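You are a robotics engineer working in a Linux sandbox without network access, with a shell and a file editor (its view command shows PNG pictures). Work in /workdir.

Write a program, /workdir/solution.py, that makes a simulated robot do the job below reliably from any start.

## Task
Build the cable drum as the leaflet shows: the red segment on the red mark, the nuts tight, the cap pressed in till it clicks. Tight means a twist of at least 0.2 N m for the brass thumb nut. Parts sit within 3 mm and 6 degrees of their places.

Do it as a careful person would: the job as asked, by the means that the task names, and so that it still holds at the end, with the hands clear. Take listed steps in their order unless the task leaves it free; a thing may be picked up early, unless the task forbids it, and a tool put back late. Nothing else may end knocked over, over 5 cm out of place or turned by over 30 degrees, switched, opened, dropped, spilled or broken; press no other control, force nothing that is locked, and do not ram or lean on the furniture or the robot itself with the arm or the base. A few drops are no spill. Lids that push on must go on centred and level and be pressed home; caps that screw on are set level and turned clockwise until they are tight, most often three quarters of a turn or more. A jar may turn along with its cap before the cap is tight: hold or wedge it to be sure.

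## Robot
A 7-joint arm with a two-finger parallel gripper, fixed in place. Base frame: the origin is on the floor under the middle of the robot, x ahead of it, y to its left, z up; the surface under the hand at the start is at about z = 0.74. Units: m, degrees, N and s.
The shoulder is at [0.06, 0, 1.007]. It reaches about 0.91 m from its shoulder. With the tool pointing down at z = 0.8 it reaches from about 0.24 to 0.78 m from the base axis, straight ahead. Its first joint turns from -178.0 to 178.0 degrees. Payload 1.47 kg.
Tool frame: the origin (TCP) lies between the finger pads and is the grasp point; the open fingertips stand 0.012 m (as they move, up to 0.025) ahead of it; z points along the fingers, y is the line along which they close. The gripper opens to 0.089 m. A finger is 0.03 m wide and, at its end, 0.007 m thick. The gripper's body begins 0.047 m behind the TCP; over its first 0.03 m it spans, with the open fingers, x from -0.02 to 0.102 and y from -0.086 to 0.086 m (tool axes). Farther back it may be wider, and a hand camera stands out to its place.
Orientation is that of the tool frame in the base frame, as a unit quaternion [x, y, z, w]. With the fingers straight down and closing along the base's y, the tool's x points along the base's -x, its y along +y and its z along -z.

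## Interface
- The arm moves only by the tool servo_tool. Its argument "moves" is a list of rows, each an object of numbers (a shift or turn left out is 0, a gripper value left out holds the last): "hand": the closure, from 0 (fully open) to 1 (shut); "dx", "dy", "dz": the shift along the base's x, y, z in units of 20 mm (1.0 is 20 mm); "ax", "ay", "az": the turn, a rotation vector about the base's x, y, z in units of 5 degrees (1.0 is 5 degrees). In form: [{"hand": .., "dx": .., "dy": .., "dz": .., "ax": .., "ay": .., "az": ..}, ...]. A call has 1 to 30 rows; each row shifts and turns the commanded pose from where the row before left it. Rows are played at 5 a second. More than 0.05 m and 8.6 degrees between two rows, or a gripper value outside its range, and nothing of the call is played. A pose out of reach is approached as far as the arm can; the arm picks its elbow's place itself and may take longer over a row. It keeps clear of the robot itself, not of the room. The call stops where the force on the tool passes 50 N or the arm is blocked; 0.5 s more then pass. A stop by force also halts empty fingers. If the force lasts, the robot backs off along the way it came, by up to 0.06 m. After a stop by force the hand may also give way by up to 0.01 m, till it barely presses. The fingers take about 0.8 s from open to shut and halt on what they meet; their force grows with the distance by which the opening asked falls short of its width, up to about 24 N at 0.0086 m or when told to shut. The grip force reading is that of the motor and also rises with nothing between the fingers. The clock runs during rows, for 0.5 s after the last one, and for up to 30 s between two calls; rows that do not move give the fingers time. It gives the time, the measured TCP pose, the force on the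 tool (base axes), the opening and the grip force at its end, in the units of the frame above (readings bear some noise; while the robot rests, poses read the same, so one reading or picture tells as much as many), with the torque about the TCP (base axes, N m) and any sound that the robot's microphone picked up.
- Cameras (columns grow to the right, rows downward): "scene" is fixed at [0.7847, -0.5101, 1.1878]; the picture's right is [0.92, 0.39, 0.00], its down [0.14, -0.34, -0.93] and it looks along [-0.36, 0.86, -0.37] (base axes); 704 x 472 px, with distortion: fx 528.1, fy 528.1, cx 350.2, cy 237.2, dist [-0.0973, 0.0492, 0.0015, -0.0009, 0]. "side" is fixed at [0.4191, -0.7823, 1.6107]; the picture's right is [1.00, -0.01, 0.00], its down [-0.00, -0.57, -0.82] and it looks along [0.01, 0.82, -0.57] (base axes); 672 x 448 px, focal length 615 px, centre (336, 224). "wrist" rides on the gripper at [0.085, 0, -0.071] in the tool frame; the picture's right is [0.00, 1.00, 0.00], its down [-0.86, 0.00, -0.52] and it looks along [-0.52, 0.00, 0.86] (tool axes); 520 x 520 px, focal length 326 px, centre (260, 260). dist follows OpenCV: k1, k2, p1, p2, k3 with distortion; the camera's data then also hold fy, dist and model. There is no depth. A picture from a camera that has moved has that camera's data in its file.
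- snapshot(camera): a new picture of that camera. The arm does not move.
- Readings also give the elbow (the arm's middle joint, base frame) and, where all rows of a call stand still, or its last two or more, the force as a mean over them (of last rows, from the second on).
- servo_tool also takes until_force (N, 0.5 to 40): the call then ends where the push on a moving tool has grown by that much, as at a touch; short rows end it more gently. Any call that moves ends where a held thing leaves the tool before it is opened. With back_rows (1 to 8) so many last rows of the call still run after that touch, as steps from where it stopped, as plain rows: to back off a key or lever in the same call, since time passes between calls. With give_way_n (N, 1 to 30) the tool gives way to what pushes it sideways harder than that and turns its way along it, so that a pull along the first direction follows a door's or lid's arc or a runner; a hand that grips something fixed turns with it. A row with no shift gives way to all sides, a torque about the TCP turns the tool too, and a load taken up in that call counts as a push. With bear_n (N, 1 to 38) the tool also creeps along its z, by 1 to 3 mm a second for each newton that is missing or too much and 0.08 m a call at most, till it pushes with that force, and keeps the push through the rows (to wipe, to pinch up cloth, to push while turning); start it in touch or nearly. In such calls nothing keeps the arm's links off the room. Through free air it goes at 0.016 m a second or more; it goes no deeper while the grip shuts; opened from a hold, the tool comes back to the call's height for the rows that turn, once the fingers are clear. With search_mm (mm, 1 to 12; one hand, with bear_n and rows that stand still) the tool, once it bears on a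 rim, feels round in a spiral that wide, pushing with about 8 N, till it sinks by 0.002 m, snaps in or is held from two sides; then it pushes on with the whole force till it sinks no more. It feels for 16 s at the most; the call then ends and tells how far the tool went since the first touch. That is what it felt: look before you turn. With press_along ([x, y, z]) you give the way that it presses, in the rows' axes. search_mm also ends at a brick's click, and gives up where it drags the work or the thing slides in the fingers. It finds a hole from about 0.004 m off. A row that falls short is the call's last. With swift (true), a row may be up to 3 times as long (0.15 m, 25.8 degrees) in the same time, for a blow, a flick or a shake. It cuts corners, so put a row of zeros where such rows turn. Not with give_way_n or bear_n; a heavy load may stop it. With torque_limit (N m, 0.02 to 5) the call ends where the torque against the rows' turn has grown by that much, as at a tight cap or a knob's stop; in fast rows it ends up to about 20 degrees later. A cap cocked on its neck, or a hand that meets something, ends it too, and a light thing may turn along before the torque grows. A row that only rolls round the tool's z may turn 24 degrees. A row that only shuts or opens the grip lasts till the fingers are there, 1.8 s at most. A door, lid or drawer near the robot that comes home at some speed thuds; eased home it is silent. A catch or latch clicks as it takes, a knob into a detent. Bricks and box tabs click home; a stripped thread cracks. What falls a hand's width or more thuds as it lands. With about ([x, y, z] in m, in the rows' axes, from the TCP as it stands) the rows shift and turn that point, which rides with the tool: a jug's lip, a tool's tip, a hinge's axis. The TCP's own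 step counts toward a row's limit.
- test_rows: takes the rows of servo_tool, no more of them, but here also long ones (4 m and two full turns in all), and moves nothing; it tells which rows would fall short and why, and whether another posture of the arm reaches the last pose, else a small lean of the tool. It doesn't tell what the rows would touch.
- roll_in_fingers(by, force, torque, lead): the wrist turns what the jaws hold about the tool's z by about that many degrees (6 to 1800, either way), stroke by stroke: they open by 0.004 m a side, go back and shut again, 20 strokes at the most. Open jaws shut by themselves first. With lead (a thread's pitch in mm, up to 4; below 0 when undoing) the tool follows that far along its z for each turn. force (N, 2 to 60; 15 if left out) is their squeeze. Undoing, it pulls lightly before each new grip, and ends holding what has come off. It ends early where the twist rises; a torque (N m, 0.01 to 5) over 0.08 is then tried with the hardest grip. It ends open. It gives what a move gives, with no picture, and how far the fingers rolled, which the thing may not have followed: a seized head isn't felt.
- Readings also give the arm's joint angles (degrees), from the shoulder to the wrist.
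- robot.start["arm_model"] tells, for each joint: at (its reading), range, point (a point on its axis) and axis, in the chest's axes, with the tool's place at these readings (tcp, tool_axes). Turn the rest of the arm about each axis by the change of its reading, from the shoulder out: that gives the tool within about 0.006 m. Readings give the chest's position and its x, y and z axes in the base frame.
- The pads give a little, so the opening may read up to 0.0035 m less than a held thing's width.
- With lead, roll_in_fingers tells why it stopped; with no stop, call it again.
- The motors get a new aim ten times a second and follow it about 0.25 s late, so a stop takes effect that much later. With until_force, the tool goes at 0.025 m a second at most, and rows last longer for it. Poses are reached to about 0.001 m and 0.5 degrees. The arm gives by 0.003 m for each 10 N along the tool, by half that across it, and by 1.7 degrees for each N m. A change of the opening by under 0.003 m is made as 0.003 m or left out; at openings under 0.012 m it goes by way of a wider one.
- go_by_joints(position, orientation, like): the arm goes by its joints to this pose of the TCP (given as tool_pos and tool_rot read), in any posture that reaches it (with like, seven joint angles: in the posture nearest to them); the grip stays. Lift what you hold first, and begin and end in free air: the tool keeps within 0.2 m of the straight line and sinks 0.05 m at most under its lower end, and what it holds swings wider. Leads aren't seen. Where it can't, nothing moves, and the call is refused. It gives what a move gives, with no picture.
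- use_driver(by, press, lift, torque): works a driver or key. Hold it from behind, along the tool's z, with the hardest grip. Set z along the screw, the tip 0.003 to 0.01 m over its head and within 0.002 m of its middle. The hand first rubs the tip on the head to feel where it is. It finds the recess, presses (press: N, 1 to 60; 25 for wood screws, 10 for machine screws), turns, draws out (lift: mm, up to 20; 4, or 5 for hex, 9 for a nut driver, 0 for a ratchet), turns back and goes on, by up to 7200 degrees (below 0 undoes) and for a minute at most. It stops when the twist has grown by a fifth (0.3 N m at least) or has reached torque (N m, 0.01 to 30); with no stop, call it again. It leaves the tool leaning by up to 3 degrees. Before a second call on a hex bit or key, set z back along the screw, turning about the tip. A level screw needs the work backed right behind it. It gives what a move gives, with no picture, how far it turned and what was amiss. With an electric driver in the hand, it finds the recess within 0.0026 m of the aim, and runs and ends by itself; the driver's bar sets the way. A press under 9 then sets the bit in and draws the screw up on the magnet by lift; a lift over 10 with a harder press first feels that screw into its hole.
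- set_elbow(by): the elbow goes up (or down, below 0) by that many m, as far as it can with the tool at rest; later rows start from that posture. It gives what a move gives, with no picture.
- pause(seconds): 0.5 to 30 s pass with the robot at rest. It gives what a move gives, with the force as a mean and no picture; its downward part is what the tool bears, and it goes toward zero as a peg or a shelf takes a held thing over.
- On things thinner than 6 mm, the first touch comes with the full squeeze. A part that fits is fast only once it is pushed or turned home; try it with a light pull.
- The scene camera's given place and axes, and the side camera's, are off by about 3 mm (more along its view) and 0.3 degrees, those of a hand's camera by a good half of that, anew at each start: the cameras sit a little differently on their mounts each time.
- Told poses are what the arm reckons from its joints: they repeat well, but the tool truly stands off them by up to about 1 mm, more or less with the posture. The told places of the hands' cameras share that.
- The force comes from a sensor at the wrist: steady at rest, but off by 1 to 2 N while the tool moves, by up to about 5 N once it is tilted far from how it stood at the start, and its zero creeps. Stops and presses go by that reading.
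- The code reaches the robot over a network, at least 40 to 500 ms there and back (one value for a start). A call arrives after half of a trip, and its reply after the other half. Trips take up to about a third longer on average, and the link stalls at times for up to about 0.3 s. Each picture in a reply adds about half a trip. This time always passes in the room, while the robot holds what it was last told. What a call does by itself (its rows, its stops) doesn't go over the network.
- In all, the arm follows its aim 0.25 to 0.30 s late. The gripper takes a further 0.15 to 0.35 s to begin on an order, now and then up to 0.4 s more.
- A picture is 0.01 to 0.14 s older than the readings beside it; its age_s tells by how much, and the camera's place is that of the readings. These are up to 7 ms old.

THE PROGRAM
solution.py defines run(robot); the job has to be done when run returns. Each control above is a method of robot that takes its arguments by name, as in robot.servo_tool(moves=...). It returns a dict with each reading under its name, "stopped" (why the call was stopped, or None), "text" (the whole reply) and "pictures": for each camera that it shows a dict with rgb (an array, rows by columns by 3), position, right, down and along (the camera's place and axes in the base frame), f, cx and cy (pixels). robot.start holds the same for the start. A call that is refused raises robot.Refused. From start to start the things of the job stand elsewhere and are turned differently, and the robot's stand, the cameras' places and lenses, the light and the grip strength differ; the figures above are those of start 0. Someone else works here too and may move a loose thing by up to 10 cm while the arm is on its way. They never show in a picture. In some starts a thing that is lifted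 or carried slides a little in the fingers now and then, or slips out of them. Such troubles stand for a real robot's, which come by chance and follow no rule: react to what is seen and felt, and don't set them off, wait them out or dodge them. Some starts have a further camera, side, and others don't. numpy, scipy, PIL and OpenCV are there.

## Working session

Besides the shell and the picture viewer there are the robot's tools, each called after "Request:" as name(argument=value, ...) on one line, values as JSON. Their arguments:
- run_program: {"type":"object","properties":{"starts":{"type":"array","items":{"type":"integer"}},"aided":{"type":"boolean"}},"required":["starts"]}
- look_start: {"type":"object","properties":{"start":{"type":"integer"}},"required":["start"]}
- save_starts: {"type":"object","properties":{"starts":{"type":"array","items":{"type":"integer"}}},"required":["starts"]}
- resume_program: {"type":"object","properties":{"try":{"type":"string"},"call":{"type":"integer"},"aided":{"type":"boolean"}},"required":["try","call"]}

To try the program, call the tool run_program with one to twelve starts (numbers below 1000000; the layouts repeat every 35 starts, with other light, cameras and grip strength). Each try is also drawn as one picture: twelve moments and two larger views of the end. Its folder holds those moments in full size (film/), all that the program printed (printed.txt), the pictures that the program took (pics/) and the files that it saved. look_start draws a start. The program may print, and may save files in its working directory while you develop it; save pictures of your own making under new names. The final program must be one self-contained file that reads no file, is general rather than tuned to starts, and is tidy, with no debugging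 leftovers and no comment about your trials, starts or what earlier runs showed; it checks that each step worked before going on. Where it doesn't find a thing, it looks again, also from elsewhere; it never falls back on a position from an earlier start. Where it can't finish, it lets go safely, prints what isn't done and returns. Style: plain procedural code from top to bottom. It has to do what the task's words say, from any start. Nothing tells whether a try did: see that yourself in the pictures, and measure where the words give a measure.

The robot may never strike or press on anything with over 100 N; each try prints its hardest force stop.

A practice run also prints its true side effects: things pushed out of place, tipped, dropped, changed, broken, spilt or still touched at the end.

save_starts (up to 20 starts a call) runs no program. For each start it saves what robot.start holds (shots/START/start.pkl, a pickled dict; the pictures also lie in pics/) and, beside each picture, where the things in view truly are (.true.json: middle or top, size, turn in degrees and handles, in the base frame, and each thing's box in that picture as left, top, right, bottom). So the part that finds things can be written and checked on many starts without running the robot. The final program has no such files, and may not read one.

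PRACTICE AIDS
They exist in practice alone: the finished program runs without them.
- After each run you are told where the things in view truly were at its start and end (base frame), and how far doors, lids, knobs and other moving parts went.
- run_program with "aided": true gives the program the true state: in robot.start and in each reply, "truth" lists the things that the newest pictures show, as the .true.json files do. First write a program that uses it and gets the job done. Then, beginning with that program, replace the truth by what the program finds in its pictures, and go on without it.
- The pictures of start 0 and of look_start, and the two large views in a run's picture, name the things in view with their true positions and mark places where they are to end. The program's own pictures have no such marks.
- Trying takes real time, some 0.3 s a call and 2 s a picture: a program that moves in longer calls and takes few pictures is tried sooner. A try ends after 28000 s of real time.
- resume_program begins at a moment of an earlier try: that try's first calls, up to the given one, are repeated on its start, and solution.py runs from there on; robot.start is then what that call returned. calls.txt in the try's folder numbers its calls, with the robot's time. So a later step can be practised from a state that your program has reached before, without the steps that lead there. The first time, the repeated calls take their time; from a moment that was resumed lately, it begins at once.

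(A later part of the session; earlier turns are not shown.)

```bash
cd /workdir && cat src/00_head.py src/01_debug.py src/80_job.py
```

```text
"""Builds the cable drum of the leaflet: rim segments, sleeves, top cheek, nuts, anchor pin and cap."""
import functools
import itertools

import cv2
import numpy as np
from numpy.linalg import norm
from scipy import ndimage
from scipy.spatial.transform import Rotation

X, Y, Z = np.eye(3)
MM = 0.001


import pickle, time  #D
np.set_printoptions(precision=2, suppress=True, linewidth=200)  #D
LOG = {"file": None, "views": 0, "t": 0}  #D
def log(*words):  #D
    if LOG["file"]: print(f"{LOG['t']:.0f}", *words, file=LOG["file"], flush=True)  #D
def mm(step): return "[" + " ".join(f"{x * 1e3:.1f}" for x in step[:3]) + (" | " + " ".join(f"{x:.1f}" for x in np.degrees(step[3:])) if len(step) > 3 else "") + "]"  #D
def where(job, frame):  #D
    f = inverse(job["kit"]) @ frame  #D
    return f"{mm(f[:3, 3])} tilt {angle_between(f[:3, 2], Z):.0f} yaw {np.degrees(np.arctan2(f[1, 0], f[0, 0])):.0f}"  #D
def log_call(job, name, arguments, r):  #D
    LOG["t"] = r["t"]; LOG["calls"] = LOG.get("calls", 0) + 1  #D
    extra = {k: v for k, v in r.items() if k not in ("t", "tool_pos", "tool_rot", "wrist_force", "torque", "opening", "grasp_force", "joint angles", "elbow", "text", "pictures", "truth", "chest position", "chest axes", "mean force", "joints allow a turn about the tool's z of") and v is not None and not k.startswith("stopped in")}  #D
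    options = {k: v for k, v in arguments.items() if k not in ("moves", "orientation", "position", "like", "until_force")}  #D
    if extra.get("stopped"): extra["stopped"] = extra["stopped"].replace("stopped in ", "").split("; the commanded")[0].replace("the force on the tool changed by as much as was asked", "touch")  #D
    if extra or options or name != "servo_tool": log("      call", LOG["calls"], name.replace("servo_tool", ""), options or "", "F", r["wrist_force"], extra)  #D
def keep_view(job, reply, view):  #D
    LOG["truth"] = reply.get("truth")  #D
    LOG["views"] += 1; LOG["calls"] = LOG.get("calls", 0) + 1; view["n"] = LOG["views"]  #D
    picture = dict(reply["pictures"]["wrist"]); picture["rgb"] = cv2.imencode(".png", picture["rgb"])[1]  #D
    state = {k: v for k, v in job.items() if k not in ("robot", "reading")}; state["reading"] = {k: v for k, v in job["reading"].items() if k not in ("pictures", "truth")}  #D
    with open("views.pkl", "ab") as f: pickle.dump((picture, state, reply.get("truth")), f)  #D
def true_thing(kind, frame):  #D
    things = LOG.get("truth"); things = things["things"] if isinstance(things, dict) else things  #D
    points = MODELS[kind]["edges"][:, :3]; middle = apply(frame, (points.min(0) + points.max(0)) / 2)  #D
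    return middle, min([t for t in things or [] if t["name"] == NAMES[kind]], key=lambda t: norm(middle - t["centre"]), default=None)  #D
def off(kind, frame, axes=np.eye(3)):  #D
    middle, t = true_thing(kind, frame)  #D
    if t is None: return ""  #D
    miss, tilt = (t["centre"] - middle - Z * 0.0003) @ axes, angle_between(frame[:3, 2], Z)  #D
    fold = (lambda a: min(a, 180 - a)) if kind in ("red", "white", "sleeve") else (lambda a: a)  #D
    return f"TRUTH {mm(miss)} tilt {t['tilt']} vs {tilt:.0f}" if norm(miss) > 0.0025 or abs(fold(tilt) - fold(t["tilt"])) > 3 else ""  #D
def show_hold(hold): return f"w{hold['width'] * 1e3:.0f} t{hold['tilt']} c{hold['cost']:.1f} g{hold['gaps'][0] * 1e3:.0f}" + (f" tip{np.degrees(turn_vector(hold['tip'][:3, :3])).round()}" if hold['tip'][:3, :3].trace() < 2.999 else "")  #D


# ---------------------------------------------------------------- building

SEATS = ([("red", pose(polar(RIM_RADIUS, RED_SLOT, RIM_TOP - 0.012), about(Z, RED_SLOT - 90)))]
         + [("white", pose(polar(RIM_RADIUS, slot, RIM_TOP - 0.012), about(Z, slot - 90))) for slot in WHITE_SLOTS]
         + [("sleeve", pose(stud + Z * (RIM_TOP - 0.012))) for stud in STUDS] + [("cheek", pose(Z * CHEEK_TOP))]
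         + [("nut", pose(stud + Z * (CHEEK_TOP + 0.008))) for stud in STUDS[::-1]]
         + [("pin", pose(ANCHOR + Z * (CHEEK_TOP + 0.0075))), ("cap", pose(Z * (TUBE_TOP + 0.005)))])
ENTRY = {"red": 0.024, "white": 0.024, "sleeve": 0.046, "cheek": 0.0305, "nut": 0.017, "pin": 0.026, "cap": 0.01}
STAYS_PROUD = {"sleeve": 0.028, "nut": 0.011, "pin": 0.016, "cap": 0.004}
TAPS = MM * np.array([(0, 0), (-1.2, 0), (1.2, 0), (-2.4, 0), (2.4, 0), (-0.6, 1.2), (-0.6, -1.2)])
PITCH, TIGHT, NUT_OPENING, SIDE_GIVE = 0.00125, 0.2, 0.034, 0.00015


def the_cheek(job):
    return next(part for part in job["parts"] if part["kind"] == "cheek")


def built_solids(job, without=None):
    return [solid for part in job["parts"] if part["built"] and part is not without for solid in placed(MODELS[part["kind"]]["solids"], part["pose"])]


def follow_drum(job):
    """Measures the drum anew, in case the board has been pushed."""
    views, covers = look_around(job, apply(job["kit"], Z * RIM_TOP), 0.24), built_solids(job)
    if not views:
        return
    frame = fit(views, HUB, job["kit"], covers, (14, 10, 7, 5, 3, 2), (0.01, 0.01, 1e-5, 1e-5, 1e-5, 0.1))
    log(" drum", mm(difference(frame, job["kit"])), edge_quality(views, HUB, frame, covers), edge_quality(views, HUB, job["kit"], covers))  #D
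    if edge_quality(views, HUB, frame, covers) > edge_quality(views, HUB, job["kit"], covers) + 0.1:
        for part in job["parts"]:
            part["pose"] = frame @ inverse(job["kit"]) @ part["pose"] if part["built"] else part["pose"]
        job["kit"] = frame


def anchor_seat(job, seat):
    """The pin's seat, midway between the segment's hole and that of the cheek, which turns a little with the nuts."""
    cheek, views = the_cheek(job), look_around(job, seat[:3, 3], 0.16)
    if views:
        cheek["pose"] = fit(views, MODELS["cheek"], cheek["pose"], obstacles(job, cheek), (6, 4, 3, 2), (0.002, 0.002, 0.0002, 1e-4, 1e-4, 0.03))
    log("anchor", where(job, cheek["pose"]), mm((apply(cheek["pose"], ANCHOR) - seat[:3, 3]) @ job["kit"][:3, :3]))  #D
    return shifted(seat, (apply(cheek["pose"], ANCHOR) - seat[:3, 3]) * [0.5, 0.5, 0])


def sighted(job, view, target):
    """The target as this view of the drum shows it, which takes out the arm's own error at this posture."""
    own = the_cheek(job) if job["held"]["kind"] == "pin" else None
    shape, frame = (MODELS["cheek"], own["pose"]) if own else (HUB, job["kit"])
    covers = built_solids(job, own) + placed(MODELS[job["held"]["kind"]]["solids"], view["tool"] @ job["grip"])
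    return fit([view], shape, frame, covers, (4, 3, 2), (0.0003, 0.0003, 0.00005, 1e-4, 1e-4, 0.001)) @ inverse(frame) @ target


def tap_in(job, goal, taps, allowed):
    """Lowers the tool to a goal, and a little aside of it each time the part lands on a rim; tells whether it got down."""
    side, top = unit(goal[:3, 1] * [1, 1, 0]), tool_pose(job)[2, 3] - goal[2, 3]
    for ahead, aside in taps:
        aim = shifted(goal, np.cross(Z, side) * ahead + side * aside)
        glide(job, shifted(aim, Z * top), 0.004, 0)
        follow(job, [shifted(aim, Z * height) for height in np.linspace(top, -0.002, int(top / 0.0025) + 3)], 1, until_force=8)
        height = tool_pose(job)[2, 3] - goal[2, 3]
        log("  lowered", mm(difference(tool_pose(job), goal)), job["reading"]["wrist_force"])  #D
        if has_dropped(job) or height < allowed:
            return not has_dropped(job)
        top = min(top, height + 0.004)
    return False


def lower_in(job, seat, target, view):
    """Lowers the held part onto its pins, stud or hole, aiming anew when it does not go in; tells whether it went in."""
    allowed, start = max(0.003, STAYS_PROUD.get(job["held"]["kind"], 0) - (target - seat)[2, 3]), tool_pose(job)[2, 3]
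    for attempt, count in enumerate((1, 3, len(TAPS), len(TAPS))):
        goal = tool_for(job, sighted(job, view, target))
        if tap_in(job, goal, TAPS[:count], allowed):
            return True
        if has_dropped(job):
            break
        glide(job, shifted(goal, Z * (start - goal[2, 3])), 0.006)
        view = take_view(job)
        if has_dropped(job) or not measure_grip(job, view, slid=attempt == 2):
            break
    return False


def shows_seated(job, views, part, seat):
    """Whether the views show a part in its seat."""
    if not views:
        return False
    shape, blockers = MODELS[part["kind"]], obstacles(job, part)
    frame = fit(views, shape, seat, blockers, (4, 3, 2), (0.001, 0.001, 0.0003, 0.005, 0.005, 0.01))
    score = edge_quality(views, shape, frame, blockers)
    log("  seated", [view["n"] for view in views], round(score, 2), mm(difference(frame, seat)), off(part["kind"], seat))  #D
    return score > 0.3 and norm((frame - seat)[:3, 3]) < 0.002


def seat_goals(kind, seat):
    """The seat, and places part of the way down from which a sleeve, the pin, or a segment held leaning drops home."""
    if kind in SEGMENTS:
        pivot = pose((0, -0.004, -0.012))
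        return [(seat, 0)] + [(seat @ shifted(pivot, Z * 0.007) @ pose(rotation=about(X, lean)) @ inverse(pivot), 1 + lean ** 2 / 12) for lean in (0, 2, 4, 6)]
    heights = {"sleeve": (0, 0.012, 0.024), "pin": (0, 0.006, 0.012)}.get(kind, (0,))
    return [(seat @ pose(Z * height, about(Z, spin)), height * 50) for height in heights for spin in (range(0, 360, 15) if kind in ROUND else (0,))]


def upright_at(job, fingertips, opening):
    """The tool pose that points straight down, turned as it is now, with the fingertips at a point."""
    axes = tool_pose(job)[:3, :3]
    return pose(fingertips + Z * fingertip(opening), swing(axes[:, 2], -Z) @ axes)


def roll_rows(degrees):
    """Rows that roll the upright tool clockwise and down along the thread, or back if the angle is below 0."""
    count = int(abs(degrees) / 23) + 1
    return [{"az": -degrees / count / 5, "dz": -max(degrees, 0) / count / 360 * PITCH / 0.02}] * count


def wind_back(job, fingertips, degrees):
    """Opens the fingers round the nut, centres them on it once the arm is free of load, and rolls the wrist back."""
    set_hand(job, NUT_OPENING)
    centring = rows_along(tool_pose(job), sweep(tool_pose(job), upright_at(job, fingertips, 0.0254), 0.004))
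    command(job, "servo_tool", moves=centring + roll_rows(-degrees) + [{}])


def twist_felt(job, fingertips):
    """Turns the nut on in small steps with the hardest grip; gives the greatest twist that the wrist felt."""
    wind_back(job, fingertips, 40)
    zero, twist = job["reading"]["torque"][2], 0
    set_hand(job, 0)
    for _ in range(13):
        twist = max(twist, command(job, "servo_tool", moves=roll_rows(3))["torque"][2] - zero)
        if twist > 1.2 * TIGHT:
            break
    log("  twist", round(twist, 2), job["reading"]["grasp_force"])  #D
    return twist


def tighten(job, seat):
    """Runs a nut down its stud stroke by stroke, following its sideways pull, and twists it fast; tells whether it is tight."""
    fingertips = np.r_[(tool_pose(job) @ job["grip"])[:2, 3], seat[2, 3] + 0.0022]
    for stroke in range(16):
        wind_back(job, fingertips, max(job["reading"]["joint angles"][6] + 135, 0))
        reply = command(job, "servo_tool", moves=[{"hand": 1}] + roll_rows(270), torque_limit=0.12)
        fingertips[:2] += 0.6 * SIDE_GIVE * np.array(reply["wrist_force"][:2])
        if (reply["stopped"] or stroke > 9) and twist_felt(job, fingertips) > 1.04 * TIGHT:
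            return True
    return False


def press_down(job, point):
    """Pushes with the shut fingertips down to a point, as far as a gentle force takes them."""
    set_hand(job, 0)
    goal = upright_at(job, point, 0)
    if travel(job, shifted(goal, Z * 0.03)):
        glide(job, goal, 0.002, until_force=10)
        glide(job, shifted(goal, Z * 0.04), 0.008)
    set_hand(job, 0.05)


def press_cap(job, seat):
    """Presses the cap with the shut fingertips, harder each time, until it clicks; tells whether it did."""
    set_hand(job, 0)
    top = upright_at(job, seat[:3, 3] + Z * 0.005, 0)
    for options in ({"bear_n": 25}, {"bear_n": 38, "give_way_n": 4}, {"bear_n": 38}):
        glide(job, shifted(top, Z * 0.008), 0.008)
        glide(job, top, 0.003, until_force=4)
        command(job, "servo_tool", moves=[{}] * 15, **options)
        if job["clicked"]:
            break
    else:
        glide(job, shifted(top, -Z * 0.01), 0.002, 0, until_force=8)
    glide(job, shifted(top, Z * 0.04), 0.008)
    set_hand(job, 0.05)
    return job["clicked"]


def is_seated(job, part, seat):
    """Whether a part is seen in its seat, from where the hand is or else on a closer look."""
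    return shows_seated(job, [take_view(job)], part, seat) or shows_seated(job, look_around(job, seat[:3, 3], 0.16), part, seat)


def build_in(job, seat):
    """Carries the held part to its seat and puts it home; tells whether it is there."""
    part, kind = job["held"], job["held"]["kind"]
    job["clicked"] = False
    target, view = carry(job, seat_goals(kind, seat), seat[2, 3] + ENTRY[kind] + 0.005, exact=True)
    if target is None or not lower_in(job, seat, target, view):
        return False
    width = job["reading"]["opening"]
    fast = kind == "nut" and tighten(job, seat)
    let_go(job, width)
    fast = fast or (kind == "cap" and press_cap(job, seat))
    seated = is_seated(job, part, seat)
    if not seated and kind in (*SEGMENTS, "pin"):
        press_down(job, seat[:3, 3] + Z * MODELS[kind]["edges"][:, 2].max())
        seated = is_seated(job, part, seat)
    if fast or seated:
        part["pose"], part["built"] = seat, True
    if fast and not seated:
        job["amiss"].append(f"the {NAMES[kind]} is fast but was not seen in its seat")
    if seated and not fast and kind in ("nut", "cap"):
        job["amiss"].append(f"the {NAMES[kind]} " + ("is not tight" if kind == "nut" else "has not clicked"))
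    return part["built"]


def fitting_holds(kind):
    """The holds with which a part can be built in; those that bring the camera too low to see the seat cost more."""
    holds = [hold for hold in HOLDS[kind] if abs(hold["tool"][2, 1]) < 0.1 and hold["width"] > 0.01 and np.allclose(hold["tip"], np.eye(4))]
    return [dict(hold, cost=hold["cost"] + max(-hold["tilt"], 0) / 24) for hold in holds if hold["tilt"] == 0 or kind not in ("nut", "cap")]


def next_part(job, kind):
    """The loose part of a kind to try next: first one that lies on the drum, else the least tried; None if none is found."""
    for last_look in (False, False, True):
        loose = [part for part in job["parts"] if part["kind"] == kind and not part["built"]]
        if loose or last_look:
            return min(loose, key=lambda part: part["tries"] - 3 * (norm((part["pose"] - job["kit"])[:2, 3]) < 0.105), default=None)
        take_stock(job)


def do_step(job, kind, place):
    """Builds in one part of a kind at its place in the kit; tells whether that worked."""
    for _ in range(12):
        seat = anchor_seat(job, job["kit"] @ place) if kind == "pin" else job["kit"] @ place
        part = next_part(job, kind)
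        if part is None:
            break
        part["tries"] += 1
        if not inspect(job, part):
            continue
        plan = plan_move(job, part, seat_goals(kind, seat), fitting_holds(kind))
        log(" plan", plan and (round(float(plan["cost"]), 2), show_hold(plan["hold"]), where(job, plan["target"] @ plan["hold"]["tool"])))  #D
        taken = plan is not None and take(job, part, plan)
        if taken and build_in(job, seat):
            return True
        if not plan and move_aside(job, part):
            part["tries"] -= 0.7
        elif not plan and not job["held"] and not part["sure"]:
            doubt(job, part)
        missed = taken and not has_dropped(job)
        empty_hand(job)
        if missed:
            follow_drum(job)
    return False


def measure_kit(job, far_views):
    """Guesses the kit's pose from far views and measures it from close by; tells whether the hub was there."""
    job["kit"], job["mount"] = guess_kit(far_views), np.eye(4)
    job["leaflet"] = job["kit"] @ LEAFLET_PLACE
    job["parts"] = [{"kind": "cheek", "pose": job["kit"] @ CHEEK_REST, "built": False, "tries": 0}]
    hub, (right, back, _) = apply(job["kit"], Z * 0.04), job["kit"][:3, :3].T
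    views = look(job, hub, 0.27, Z, back)
    if not views:
        return False
    job["kit"] = fit(views, LAYOUT, job["kit"], [], (20, 14, 8, 5, 3), (0.01, 0.01, 0.001, 1e-4, 1e-4, 0.1))
    for away, wish, heading in ((0.2, right + 1.5 * Z, right), (0.17, back + 3 * Z, back), (0.2, 1.5 * Z - right, -right)):
        views += look(job, hub, away, wish, heading)
    score = calibrate(job, views)
    log("kit", round(score, 2), job["kit"][:3, 3] * 1e3, mm(difference(job["mount"], np.eye(4))))  #D
    job["parts"][0]["pose"], job["leaflet"] = job["kit"] @ CHEEK_REST, find_leaflet(job, far_views + views)
    log("leaflet", where(job, job["leaflet"]))  #D
    measure_wood(job, views)
    return score > 0.5


def locate_kit(job):
    """Finds the kit, with further views from the hand's first place if need be; tells whether it was found."""
    views, first_place = [make_view(job, picture) for picture in job["robot"].start["pictures"].values()], tool_pose(job)
    for heading in (0, 60, 120):
        if measure_kit(job, views):
            return True
        if travel(job, pose(first_place[:3, 3], tool_rotation(heading, 40))):
            views.append(take_view(job))
    return measure_kit(job, views)


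def build(job):
    """Goes through the leaflet's steps, and stops at one that fails."""
    for index, (kind, place) in enumerate(SEATS):
        if index < sum(part["built"] for part in job["parts"]): continue  #D
        log("STEP", kind, round(time.process_time()))  #D
        if not do_step(job, kind, place):
            job["amiss"].append("still to be built in: " + ", ".join(NAMES[kind] for kind, _ in SEATS[index:]))
            return


def run(robot):
    LOG["file"] = open("log.txt", "w")  #D
    start = robot.start
    job = {"robot": robot, "reading": start, "arm": arm_sizes(start), "parts": [], "held": None, "mount": np.eye(4),
           "decoys": [], "shunned": [], "rounds": 0, "clicked": False, "slipped": False, "amiss": []}
    job["camera_on_tool"] = inverse(tool_pose(job)) @ camera_pose(start["pictures"]["wrist"])
    if not locate_kit(job):
        print("Not done: the drum's hub was not found, so nothing is built.")
        return
    take_stock(job)
    build(job)
    glide(job, raised(job, tool_pose(job), 0.2))
    print("Not done: " + "; ".join(job["amiss"]) + "." if job["amiss"] else "The drum is built.")
```

```bash
cd /workdir && cat src/70_handling.py src/30_arm.py
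```

```text
# ---------------------------------------------------------------- taking and setting down

CHEEK_SPOTS = [(0.255, 0), (0.13, -0.1), (0.255, 0), (0.42, 0), (0.35, -0.13), (0, 0), (-0.2, -0.05), (-0.4, -0.03)]


def look_around(job, target, away, without=None):
    """Two views of a point: from above, and from the side."""
    outward = unit((target - job["arm"]["shoulder"]) * [1, 1, 0])
    set_hand(job, OPEN)
    return (look(job, target, away, Z, outward, without)
            + look(job, target, away, unit(Z + 0.7 * np.cross(outward, Z)), about(Z, -50) @ outward, without))


def inspect(job, part):
    """Looks closely at a loose part and what lies around it; tells whether it is there, with its pose renewed."""
    kind, blockers = part["kind"], obstacles(job, part)
    away = {"cheek": 0.29, "red": 0.19, "white": 0.19}.get(kind, 0.15)
    views = look_around(job, part["pose"][:3, 3], away, None if kind == "cheek" else part)
    if not views:
        return False
    if kind == "cheek":
        score, frame = search_cheek(job, views, part["pose"], blockers)
    else:
        score, frame = search_part(job, views, kind, part["pose"], blockers, LIFTS)
        for guess in [frame @ pose(X * along) for along in ((0, -0.024, 0.024) if kind in SEGMENTS else (0,))]:
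            if score < GOOD_FIT and norm((guess - part["pose"])[:2, 3]) > 0.006:
                score, frame = max((score, frame), search_part(job, views, kind, guess, blockers, LIFTS), key=lambda entry: entry[0])
    log(" inspect", kind, [v["n"] for v in views], round(score, 2), where(job, frame), "moved", mm(frame[:3, 3] - part["pose"][:3, 3]), off(kind, frame))  #D
    as_expected = kind != "cheek" and norm((frame - part["pose"])[:2, 3]) < 0.015
    there = score > (FAIR_FIT if as_expected else GOOD_FIT) and (kind == "cheek" or not overlaps(job, kind, frame, part))
    if there:
        part["pose"], part["sure"] = frame, score > GOOD_FIT
    elif kind == "cheek":
        part["pose"] = job["kit"] @ pose((*CHEEK_SPOTS[int(part["tries"]) % len(CHEEK_SPOTS)], 0.013))
    else:
        doubt(job, part)
    keep_track(job, views)
    return there and any(other is part for other in job["parts"])


def take(job, part, plan):
    """Grips a part as planned, after a last look at it, and lifts it; tells whether it is in the hand."""
    kind, hold, blockers = part["kind"], plan["hold"], obstacles(job, part)
    set_hand(job, hold["width"] + plan["gap"])
    if not travel(job, approach_pose(plan["source"] @ hold["tip"] @ hold["tool"])):
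        return False
    view = take_view(job)
    frame = fit([view], MODELS[kind], plan["source"], blockers, (5, 3, 2), (0.0005, 0.0005, 0.001, 0.002, 0.002, 0.01))
    score = edge_quality([view], MODELS[kind], frame, blockers)
    log(" last look", view["n"], round(score, 2), mm(difference(frame, plan["source"])), off(kind, plan["source"]))  #D
    if score < (0.25 if kind in ROUND else 0.4):
        if not part["sure"]:
            doubt(job, part)
        return False
    frame = frame @ hold["tip"]
    goal = frame @ hold["tool"]
    arrived = glide(job, goal @ pose((0, 0, -0.004)), 0.004, 0, until_force=6) and glide(job, goal, 0.002, 1, until_force=6)
    if not arrived and norm(difference(goal, tool_pose(job))[:3]) > 0.003:
        log(" blocked", mm(difference(goal, tool_pose(job))))  #D
        glide(job, approach_pose(goal))
        job["shunned"].append(goal)
        return False
    set_hand(job, 0)
    log(" gripped", job["reading"]["opening"], mm(difference(goal, tool_pose(job))), job["reading"]["wrist_force"])  #D
    job["held"], job["grip"], job["slipped"] = part, inverse(tool_pose(job)) @ frame, False
    job["grip"][1, 3] = inverse(hold["tool"])[1, 3]
    if not -0.003 < job["reading"]["opening"] - hold["width"] < hold["gaps"][1] - 0.005:
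        let_go(job, max(job["reading"]["opening"], hold["width"]))
        job["shunned"].append(goal)
        return False
    glide(job, shifted(tool_pose(job), Z * (0.035 if frame[2, 3] > job["kit"][2, 3] + 0.003 else 0.02)), 0.012)
    return not has_dropped(job)


def let_go(job, width):
    """Opens the fingers a little and draws them back."""
    job["held"]["pose"], job["held"] = tool_pose(job) @ job["grip"], None
    set_hand(job, width + RELEASE_GAP)
    glide(job, approach_pose(tool_pose(job)), 0.008)


def recover_dropped(job):
    """Searches for the part that has left the fingers, first where it fell."""
    log(" DROPPED", where(job, tool_pose(job)))  #D
    part, job["held"] = job["held"], None
    spot = np.r_[(tool_pose(job) @ job["grip"])[:2, 3], job["kit"][2, 3] + 0.02]
    part["pose"] = pose(spot)
    if part["kind"] != "cheek":
        forget(job, part)
    glide(job, raised(job, tool_pose(job), 0.18))
    if part["kind"] == "cheek":
        inspect(job, part)
    else:
        keep_track(job, look_around(job, spot, 0.26))


def measure_grip(job, view, slid=False):
    """Renews where the part sits between the fingers, where it may have slid; tells whether that was found."""
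    kind, blockers, tool = job["held"]["kind"], obstacles(job), view["tool"]
    shape, expected, axes = MODELS[kind], view["tool"] @ job["grip"], view["tool"][:3, :3]
    frame = fit([view], shape, expected, blockers, (5, 3, 2, 2), (0.0007, 0.001, 0.0007, 0.005, 0.01, 0.005), axes)
    score = edge_quality([view], shape, frame, blockers)
    log("  grip", view["n"], round(score, 2), mm(difference(inverse(tool) @ frame, job["grip"])), off(kind, expected, axes))  #D
    slid = slid or norm((frame - expected)[:3, 3]) > 0.0015
    if slid or score < 0.6:
        best, places = 0 if slid else score + 0.05, expected[:3, 3] + SQUARE[:, [0, 2, 1]] @ axes.T * 0.01
        ranked = rank_poses(job, [view], kind, [(about(axes[:, 1], angle) @ expected[:3, :3], places) for angle in range(-28, 29, 4)])
        twisted = [expected @ pose(rotation=about(Z, angle)) for angle in (range(-9, 10, 3) if kind in SEGMENTS else (0,))]
        for other in twisted + rank_poses(job, [view], kind, [(other[:3, :3], places) for other in twisted])[:3] + ranked[:4]:
            other = fit([view], shape, other, blockers, (8, 5, 3, 2, 2, 2), (0.004, 0.001, 0.004, 0.01, 0.02, 0.02), axes)
            slide, other_score = difference(other, expected), edge_quality([view], shape, other, blockers)
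            merit = other_score - 10 * norm(slide[:3]) - (0.9 if kind in ROUND else 0.35) * norm(slide[3:])
            if merit > best:
                best, score, frame, slid = merit, other_score, other, True
        if slid: log("  slid", view["n"], round(score, 2), mm(difference(inverse(tool) @ frame, job["grip"])), off(kind, frame, axes))  #D
    found = score > (0.15 if kind == "pin" else 0.25)
    if found:
        job["grip"] = inverse(tool) @ frame
    return found


def tool_for(job, target):
    """The tool pose that puts the held part at a pose, leaving a round part's spin as it falls."""
    if job["held"]["kind"] in ROUND:
        held = tool_pose(job) @ job["grip"]
        target = pose(target[:3, 3], swing(held[:3, 2], target[:3, 2]) @ held[:3, :3])
    return target @ inverse(job["grip"])


def carry(job, goals, level=0.0, exact=False):
    """Brings the held part over the best of the goals, at least to a level, and measures its grip; gives that goal and the view."""
    for _ in range(3):
        target = plan_placing(job, goals)
        if target is None or not travel(job, shifted(target, Z * max(level - target[2, 3], 0.015)) @ inverse(job["grip"])) or has_dropped(job):
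            log("  carry failed", target is None)  #D
            break
        view, before = take_view(job), job["grip"]
        if not measure_grip(job, view) and exact:
            break
        change = difference(job["grip"], before)
        if norm(change[:3]) < 0.003 and norm(change[3:]) < 0.06:
            return target, view
    return None, None


def set_down(job, goals):
    """Carries the held part to one of the places of rest and leaves it there; tells whether it got there."""
    target, _ = carry(job, goals)
    if target is None:
        return False
    glide(job, tool_for(job, target), 0.003, 1, until_force=5)
    if not has_dropped(job):
        let_go(job, job["reading"]["opening"])
    return not job["held"]


def move_aside(job, part):
    """Brings a part that cannot be built in as it lies to a free spot; tells whether it got there."""
    plan, goals = plan_aside(job, part)
    return plan is not None and take(job, part, plan) and set_down(job, goals)


def empty_hand(job):
    """Leaves the hand empty after a step that went wrong, with every part's place known."""
    for rest in RESTS[job["held"]["kind"]] if job["held"] else []:
        if job["held"] and not has_dropped(job):
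            set_down(job, resting_goals(job, job["held"], *rest))
    if job["held"] and not has_dropped(job):
        glide(job, shifted(tool_pose(job), -Z * 0.25), 0.004, until_force=5)
    if has_dropped(job):
        recover_dropped(job)
    elif job["held"]:
        let_go(job, job["reading"]["opening"])


# ---------------------------------------------------------------- the arm

def arm_sizes(start):
    """The shoulder's place and the (forward, up) extent of upper arm, forearm and wrist with all joints at zero."""
    told, undo, points = start["arm_model"], np.eye(4), []
    for point, axis, reading in zip(told["point"], told["axis"], told["at"]):
        points.append(apply(undo, point))
        undo = undo @ pose(point, about(unit(axis), -reading)) @ pose(-np.array(point))
    links = np.diff([points[0], points[3], points[5], apply(undo, told["tcp"])], axis=0)[:, ::2]
    return {"shoulder": points[0] + start["chest position"], "links": links}


def solve_arm(job, tools):
    """Elbow-up joint angles for tool poses, the reach left to spare, and spheres around wrist and forearm."""
    upper, fore, hand = job["arm"]["links"]
    long_upper, long_fore = norm(upper), norm(fore)
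    position, tool_x, tool_y, tool_z = (np.asarray(tools)[:, None, :3, k] for k in (3, 0, 1, 2))

    def chain(roll):
        offset = tool_x * np.cos(roll)[..., None] - tool_y * np.sin(roll)[..., None]
        wrist = position - hand[1] * tool_z + hand[0] * offset
        x, y, z = np.moveaxis(wrist - job["arm"]["shoulder"], -1, 0)
        span = np.sqrt(x * x + y * y + z * z)
        bend = np.arccos(np.clip((span ** 2 - long_upper ** 2 - long_fore ** 2) / (2 * long_upper * long_fore), -1, 1))
        rise = np.arctan2(np.hypot(x, y), z) - np.arctan2(long_fore * np.sin(bend), long_upper + long_fore * np.cos(bend))
        first, pitch = np.arctan2(y, x), rise + bend - np.arctan2(*fore)
        second = rise - np.arctan2(*upper)
        forearm = np.stack([np.sin(pitch) * np.cos(first), np.sin(pitch) * np.sin(first), np.cos(pitch)], -1)
        side = np.stack([-np.sin(first), np.cos(first), 0 * first], -1)
        hinge = np.cross(offset, tool_z)
        fifth = np.arctan2((np.cross(side, hinge) * forearm).sum(-1), (side * hinge).sum(-1))
        sixth = np.arctan2((np.cross(hinge, forearm) * tool_z).sum(-1), (forearm * tool_z).sum(-1))
        joints = np.stack([first, second, 0 * first, pitch - second, fifth, sixth, roll + 0 * first], -1)
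        return (hinge * forearm).sum(-1), joints, long_upper + long_fore - span, wrist, forearm

    rolls = np.radians(np.arange(-180, 181, 10.0))
    skew, joints = chain(rolls[None])[:2]
    crossing = skew[:, :-1] * skew[:, 1:] <= 0
    best = np.where(crossing, abs(joints[:, :-1, 4]), 9).argmin(1)
    before, after = skew[np.arange(len(best)), best], skew[np.arange(len(best)), best + 1]
    roll = rolls[best] + np.radians(10) * np.clip(before / (before - after + 1e-12), 0, 1)
    _, joints, spare, wrist, forearm = chain(roll[:, None])
    centres = [position - back * tool_z for back in (0.16, 0.2, 0.25)] + [wrist - back * forearm for back in (0, 0.08, 0.16, 0.24)]
    return np.degrees(joints[:, 0]), spare[:, 0], np.concatenate(centres, 1)


def strain(joints, spare):
    """A cost of arm postures that is infinite where the arm cannot work."""
    fourth, fifth, sixth, seventh = joints[:, 3], abs(joints[:, 4]), joints[:, 5], abs(joints[:, 6])
    possible = (spare > 0.005) & (fourth < 168) & (fifth < 120) & (sixth > -60) & (sixth < 128) & (seventh < 155)
    cost = (np.maximum(0.03 - spare, 0) * 60 + np.maximum(seventh - 100, 0) / 40 + np.maximum(fifth - 60, 0) / 60
            + np.maximum(fourth - 135, 0) / 10 + np.maximum(20 - sixth, 0) / 60)
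    return np.where(possible, cost, np.inf)


def shunning(job, tools):
    """A cost of tool poses that are like those at which something went wrong before."""
    return sum(4 * ((norm(tools[:, :3, 3] - other[:3, 3], axis=1) < 0.06) & (tools[:, :3, 2] @ other[:3, 2] > 0.93) & (tools[:, :3, 0] @ other[:3, 0] > 0.8))
               for other in job["shunned"])


def obstacles(job, without=None):
    """Every known solid in the base frame but one part."""
    solids = ROBOT_FOOT + placed(FURNITURE + HUB["solids"], job["kit"]) + placed(LEAFLET["solids"], job["leaflet"])
    for part in job["parts"]:
        if part is not without and part is not job["held"]:
            solids += placed(MODELS[part["kind"]]["solids"], part["pose"])
    return solids


def clearance(tools, spheres, arm, solids):
    """For each tool pose, how much more room than it wants the hand and the arm have, up to 1 cm."""
    tools = np.asarray(tools)
    points = np.concatenate([spheres[:, :3] @ tools[:, :3, :3].transpose(0, 2, 1) + tools[:, None, :3, 3], arm], 1)
    radii = np.tile(np.r_[spheres[:, 3], np.full(arm.shape[1], 0.055)], len(tools))
    owner = np.repeat(np.arange(len(tools)), points.shape[1])
    points = points.reshape(-1, 3)
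    low, high = (points - radii[:, None] - 0.01).T.copy(), (points + radii[:, None] + 0.01).T.copy()
    result = np.full(len(tools), 0.01)
    for solid in solids:
        shape, size, height, frame = solid
        extent = abs(frame[:3, :3]) @ [size[0], size[1] if shape == "box" else size[0], height]
        near = np.flatnonzero(low[2] < frame[2, 3] + extent[2])
        for axis in (0, 1):
            near = near[(low[axis, near] < frame[axis, 3] + extent[axis]) & (high[axis, near] > frame[axis, 3] - extent[axis])]
        np.minimum.at(result, owner[near], distance(solid, points[near]) - radii[near])
    return result


def rate_poses(job, tools, spheres, solids):
    """The cost of putting the hand at each of the poses; infinite where it is out of reach or has no room."""
    tools = np.asarray(tools)
    joints, spare, arm = solve_arm(job, tools)
    cost = strain(joints, spare)
    usable = np.flatnonzero(np.isfinite(cost))
    for first in range(0, len(usable), 100):
        batch = usable[first:first + 100]
        room = clearance(tools[batch], spheres, arm[batch], solids)
        cost[batch] += np.where(room < 0, np.inf, np.maximum(0.003 - room, 0) * 300)
    return cost


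# ---------------------------------------------------------------- moving

def command(job, name, **arguments):
    """Calls a control of the robot and keeps its readings."""
    reply = getattr(job["robot"], name)(**arguments)
    job["reading"] = reply
    job["clicked"] |= any(sound in str(reply.get("heard")) for sound in ("click", "snap"))
    job["slipped"] |= "left the tool" in str(reply.get("stopped"))
    log_call(job, name, arguments, reply)  #D
    return reply


def tool_pose(job):
    return pose(job["reading"]["tool_pos"], Rotation.from_quat(job["reading"]["tool_rot"]).as_matrix())


def tool_rotation(heading, tilt):
    """Fingers down with the camera toward the heading; a positive tilt raises the camera."""
    return about(Z, heading) @ about(Y, -tilt) @ about(X, 180)


def roll_between(start, goal):
    """The turn about the tool's z, in degrees, that is left once the tool points the goal's way."""
    left = (swing(start[:3, 2], goal[:3, 2]) @ start[:3, :3]).T @ goal[:3, :3]
    return np.degrees(np.arctan2(left[1, 0], left[0, 0]))


def sweep(start, goal, step, angle_step=6.0, roll=None):
    """Poses along the straight way from start to goal, with a given roll about the tool's z if it matters."""
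    roll = roll_between(start, goal) if roll is None else roll
    tilt, shift = turn_vector(swing(start[:3, 2], goal[:3, 2])), goal[:3, 3] - start[:3, 3]
    count = int(max(norm(shift) / step, np.hypot(roll, np.degrees(norm(tilt))) / angle_step)) + 1
    return [pose(start[:3, 3] + share * shift, turn(share * tilt) @ start[:3, :3] @ about(Z, share * roll))
            for share in np.arange(1, count + 1) / count]


def rows_along(start, poses):
    steps = [difference(after, before) for before, after in zip([start, *poses], poses)]
    return [dict(zip(("dx", "dy", "dz", "ax", "ay", "az"), map(float, np.r_[step[:3] / 0.02, np.degrees(step[3:]) / 5])))
            for step in steps]


def follow(job, poses, rest=1, **options):
    """Plays a list of poses; tells whether the arm got through them unstopped."""
    for first in range(0, len(poses), 26):
        rows = rows_along(tool_pose(job), poses[first:first + 26])
        if command(job, "servo_tool", moves=rows + [{}] * rest, **options)["stopped"]:
            return False
    return True


def glide(job, goal, step=0.02, rest=1, **options):
    return follow(job, sweep(tool_pose(job), goal, step), rest, **options)


def set_hand(job, opening):
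    command(job, "servo_tool", moves=[{"hand": float(np.clip(1 - opening / OPEN, 0, 1))}])


def moving_spheres(job):
    """The hand as it stands with what it carries."""
    load = placed(MODELS[job["held"]["kind"]]["solids"], job["grip"]) if job["held"] else []
    return np.vstack([hand_spheres(round(job["reading"]["opening"], 3)), spheres_on(load, 0.006, 0.001)])


def raised(job, tool, height):
    """The pose lifted to at least a height over the board, and drawn in where the arm would be stretched."""
    tool = shifted(tool, Z * max(job["kit"][2, 3] + height - tool[2, 3], 0))
    inward = unit((job["arm"]["shoulder"] - tool[:3, 3]) * [1, 1, 0])
    return shifted(tool, inward * 1.1 * max(0.012 - solve_arm(job, [tool])[1][0], 0)) if height > 0 else tool


def over_board(job, tool):
    """The pose drawn back from the table's front edge, so that what the hand carries is over the board."""
    if not job["held"]:
        return tool
    return shifted(tool, job["kit"][:3, 1] * max(-0.135 - (inverse(job["kit"]) @ tool @ job["grip"])[1, 3], 0))


def find_route(job, goal):
    """The lowest free way to the goal: up, across, with the wrist turning within its range, and down."""
    start, solids = tool_pose(job), obstacles(job)
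    spheres = moving_spheres(job)
    joints, _, arm = solve_arm(job, [start, goal])
    wanted_room = min(0.008, clearance([start, goal], spheres, arm, solids).min() - 0.001)
    wrist_turn = joints[1, 6] - job["reading"]["joint angles"][6]
    front = apply(job["kit"], (0, -0.1, 0))
    short = norm((goal - start)[:2, 3]) < 0.03
    for detour, height in itertools.product((False, True), (0, 0.08, 0.1, 0.125, 0.15, 0.18, 0.22, 0.27, 0.33)[not short:]):
        first, last = (raised(job, over_board(job, end) if height and not detour else end, height) for end in (start, goal))
        roll = roll_between(first, last)
        roll += 360 * round((wrist_turn - roll) / 360)
        across = sweep(first, last, 0.025, 7.0, roll)
        if detour:
            bulge = (front - across[len(across) // 2][:3, 3]) * [1, 1, 0]
            across = sweep(first, last, 0.025 / (1 + 3 * norm(bulge) / (norm(last[:3, 3] - first[:3, 3]) + 0.02)), 7.0, roll)
            across = [shifted(step, bulge * np.sin(np.pi * (k + 1) / len(across))) for k, step in enumerate(across)]
        way = sweep(start, first, 0.02) + across + sweep(last, goal, 0.02)
        joints, spare, arm = solve_arm(job, way)
        if spare.min() < 0.002 or joints[:, 3].max() > 172 or joints[:, 5].max() > 135:
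            continue
        room = clearance(way, spheres, arm, solids)
        ends = np.minimum(*(norm(np.array(way)[:, :3, 3] - end[:3, 3], axis=1) for end in (start, goal)))
        if (room >= np.minimum(wanted_room + ends * 0.1, 0.008)).all():
            return way
    return None


def change_posture(job, goal):
    """Goes by joints, well above the bench, to the elbow-up posture over the goal."""
    above = raised(job, goal, 0.3)
    glide(job, raised(job, tool_pose(job), 0.3))
    like = [float(angle) for angle in solve_arm(job, [above])[0][0]]
    try:
        command(job, "go_by_joints", position=above[:3, 3].tolist(), like=like,
                orientation=Rotation.from_matrix(above[:3, :3]).as_quat().tolist())
    except job["robot"].Refused:
        pass


def posture_has_drifted(job):
    now, wanted = np.array(job["reading"]["joint angles"]), solve_arm(job, [tool_pose(job)])[0][0]
    return abs(now[2]) > 70 or abs(now[4] - wanted[4]) > 50 or abs(now[6] - wanted[6]) > 50


def has_dropped(job):
    return job["held"] is not None and (job["slipped"] or job["reading"]["opening"] < 0.003)


def travel(job, goal):
    """Takes the hand to a pose in free air; tells whether it arrived."""
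    for attempt in range(3):
        if attempt or (not job["held"] and posture_has_drifted(job)):
            change_posture(job, goal)
        way = find_route(job, goal)
        if way and follow(job, way):
            error = difference(goal, tool_pose(job))
            if norm(error[:3]) < 0.004 and norm(error[3:]) < 0.03:
                return True
        log("   travel failed", way is not None, mm(difference(goal, tool_pose(job))), job["reading"]["joint angles"], solve_arm(job, [goal])[0][0].round())  #D
        if has_dropped(job):
            return False
    job["shunned"].append(goal)
    return False
```

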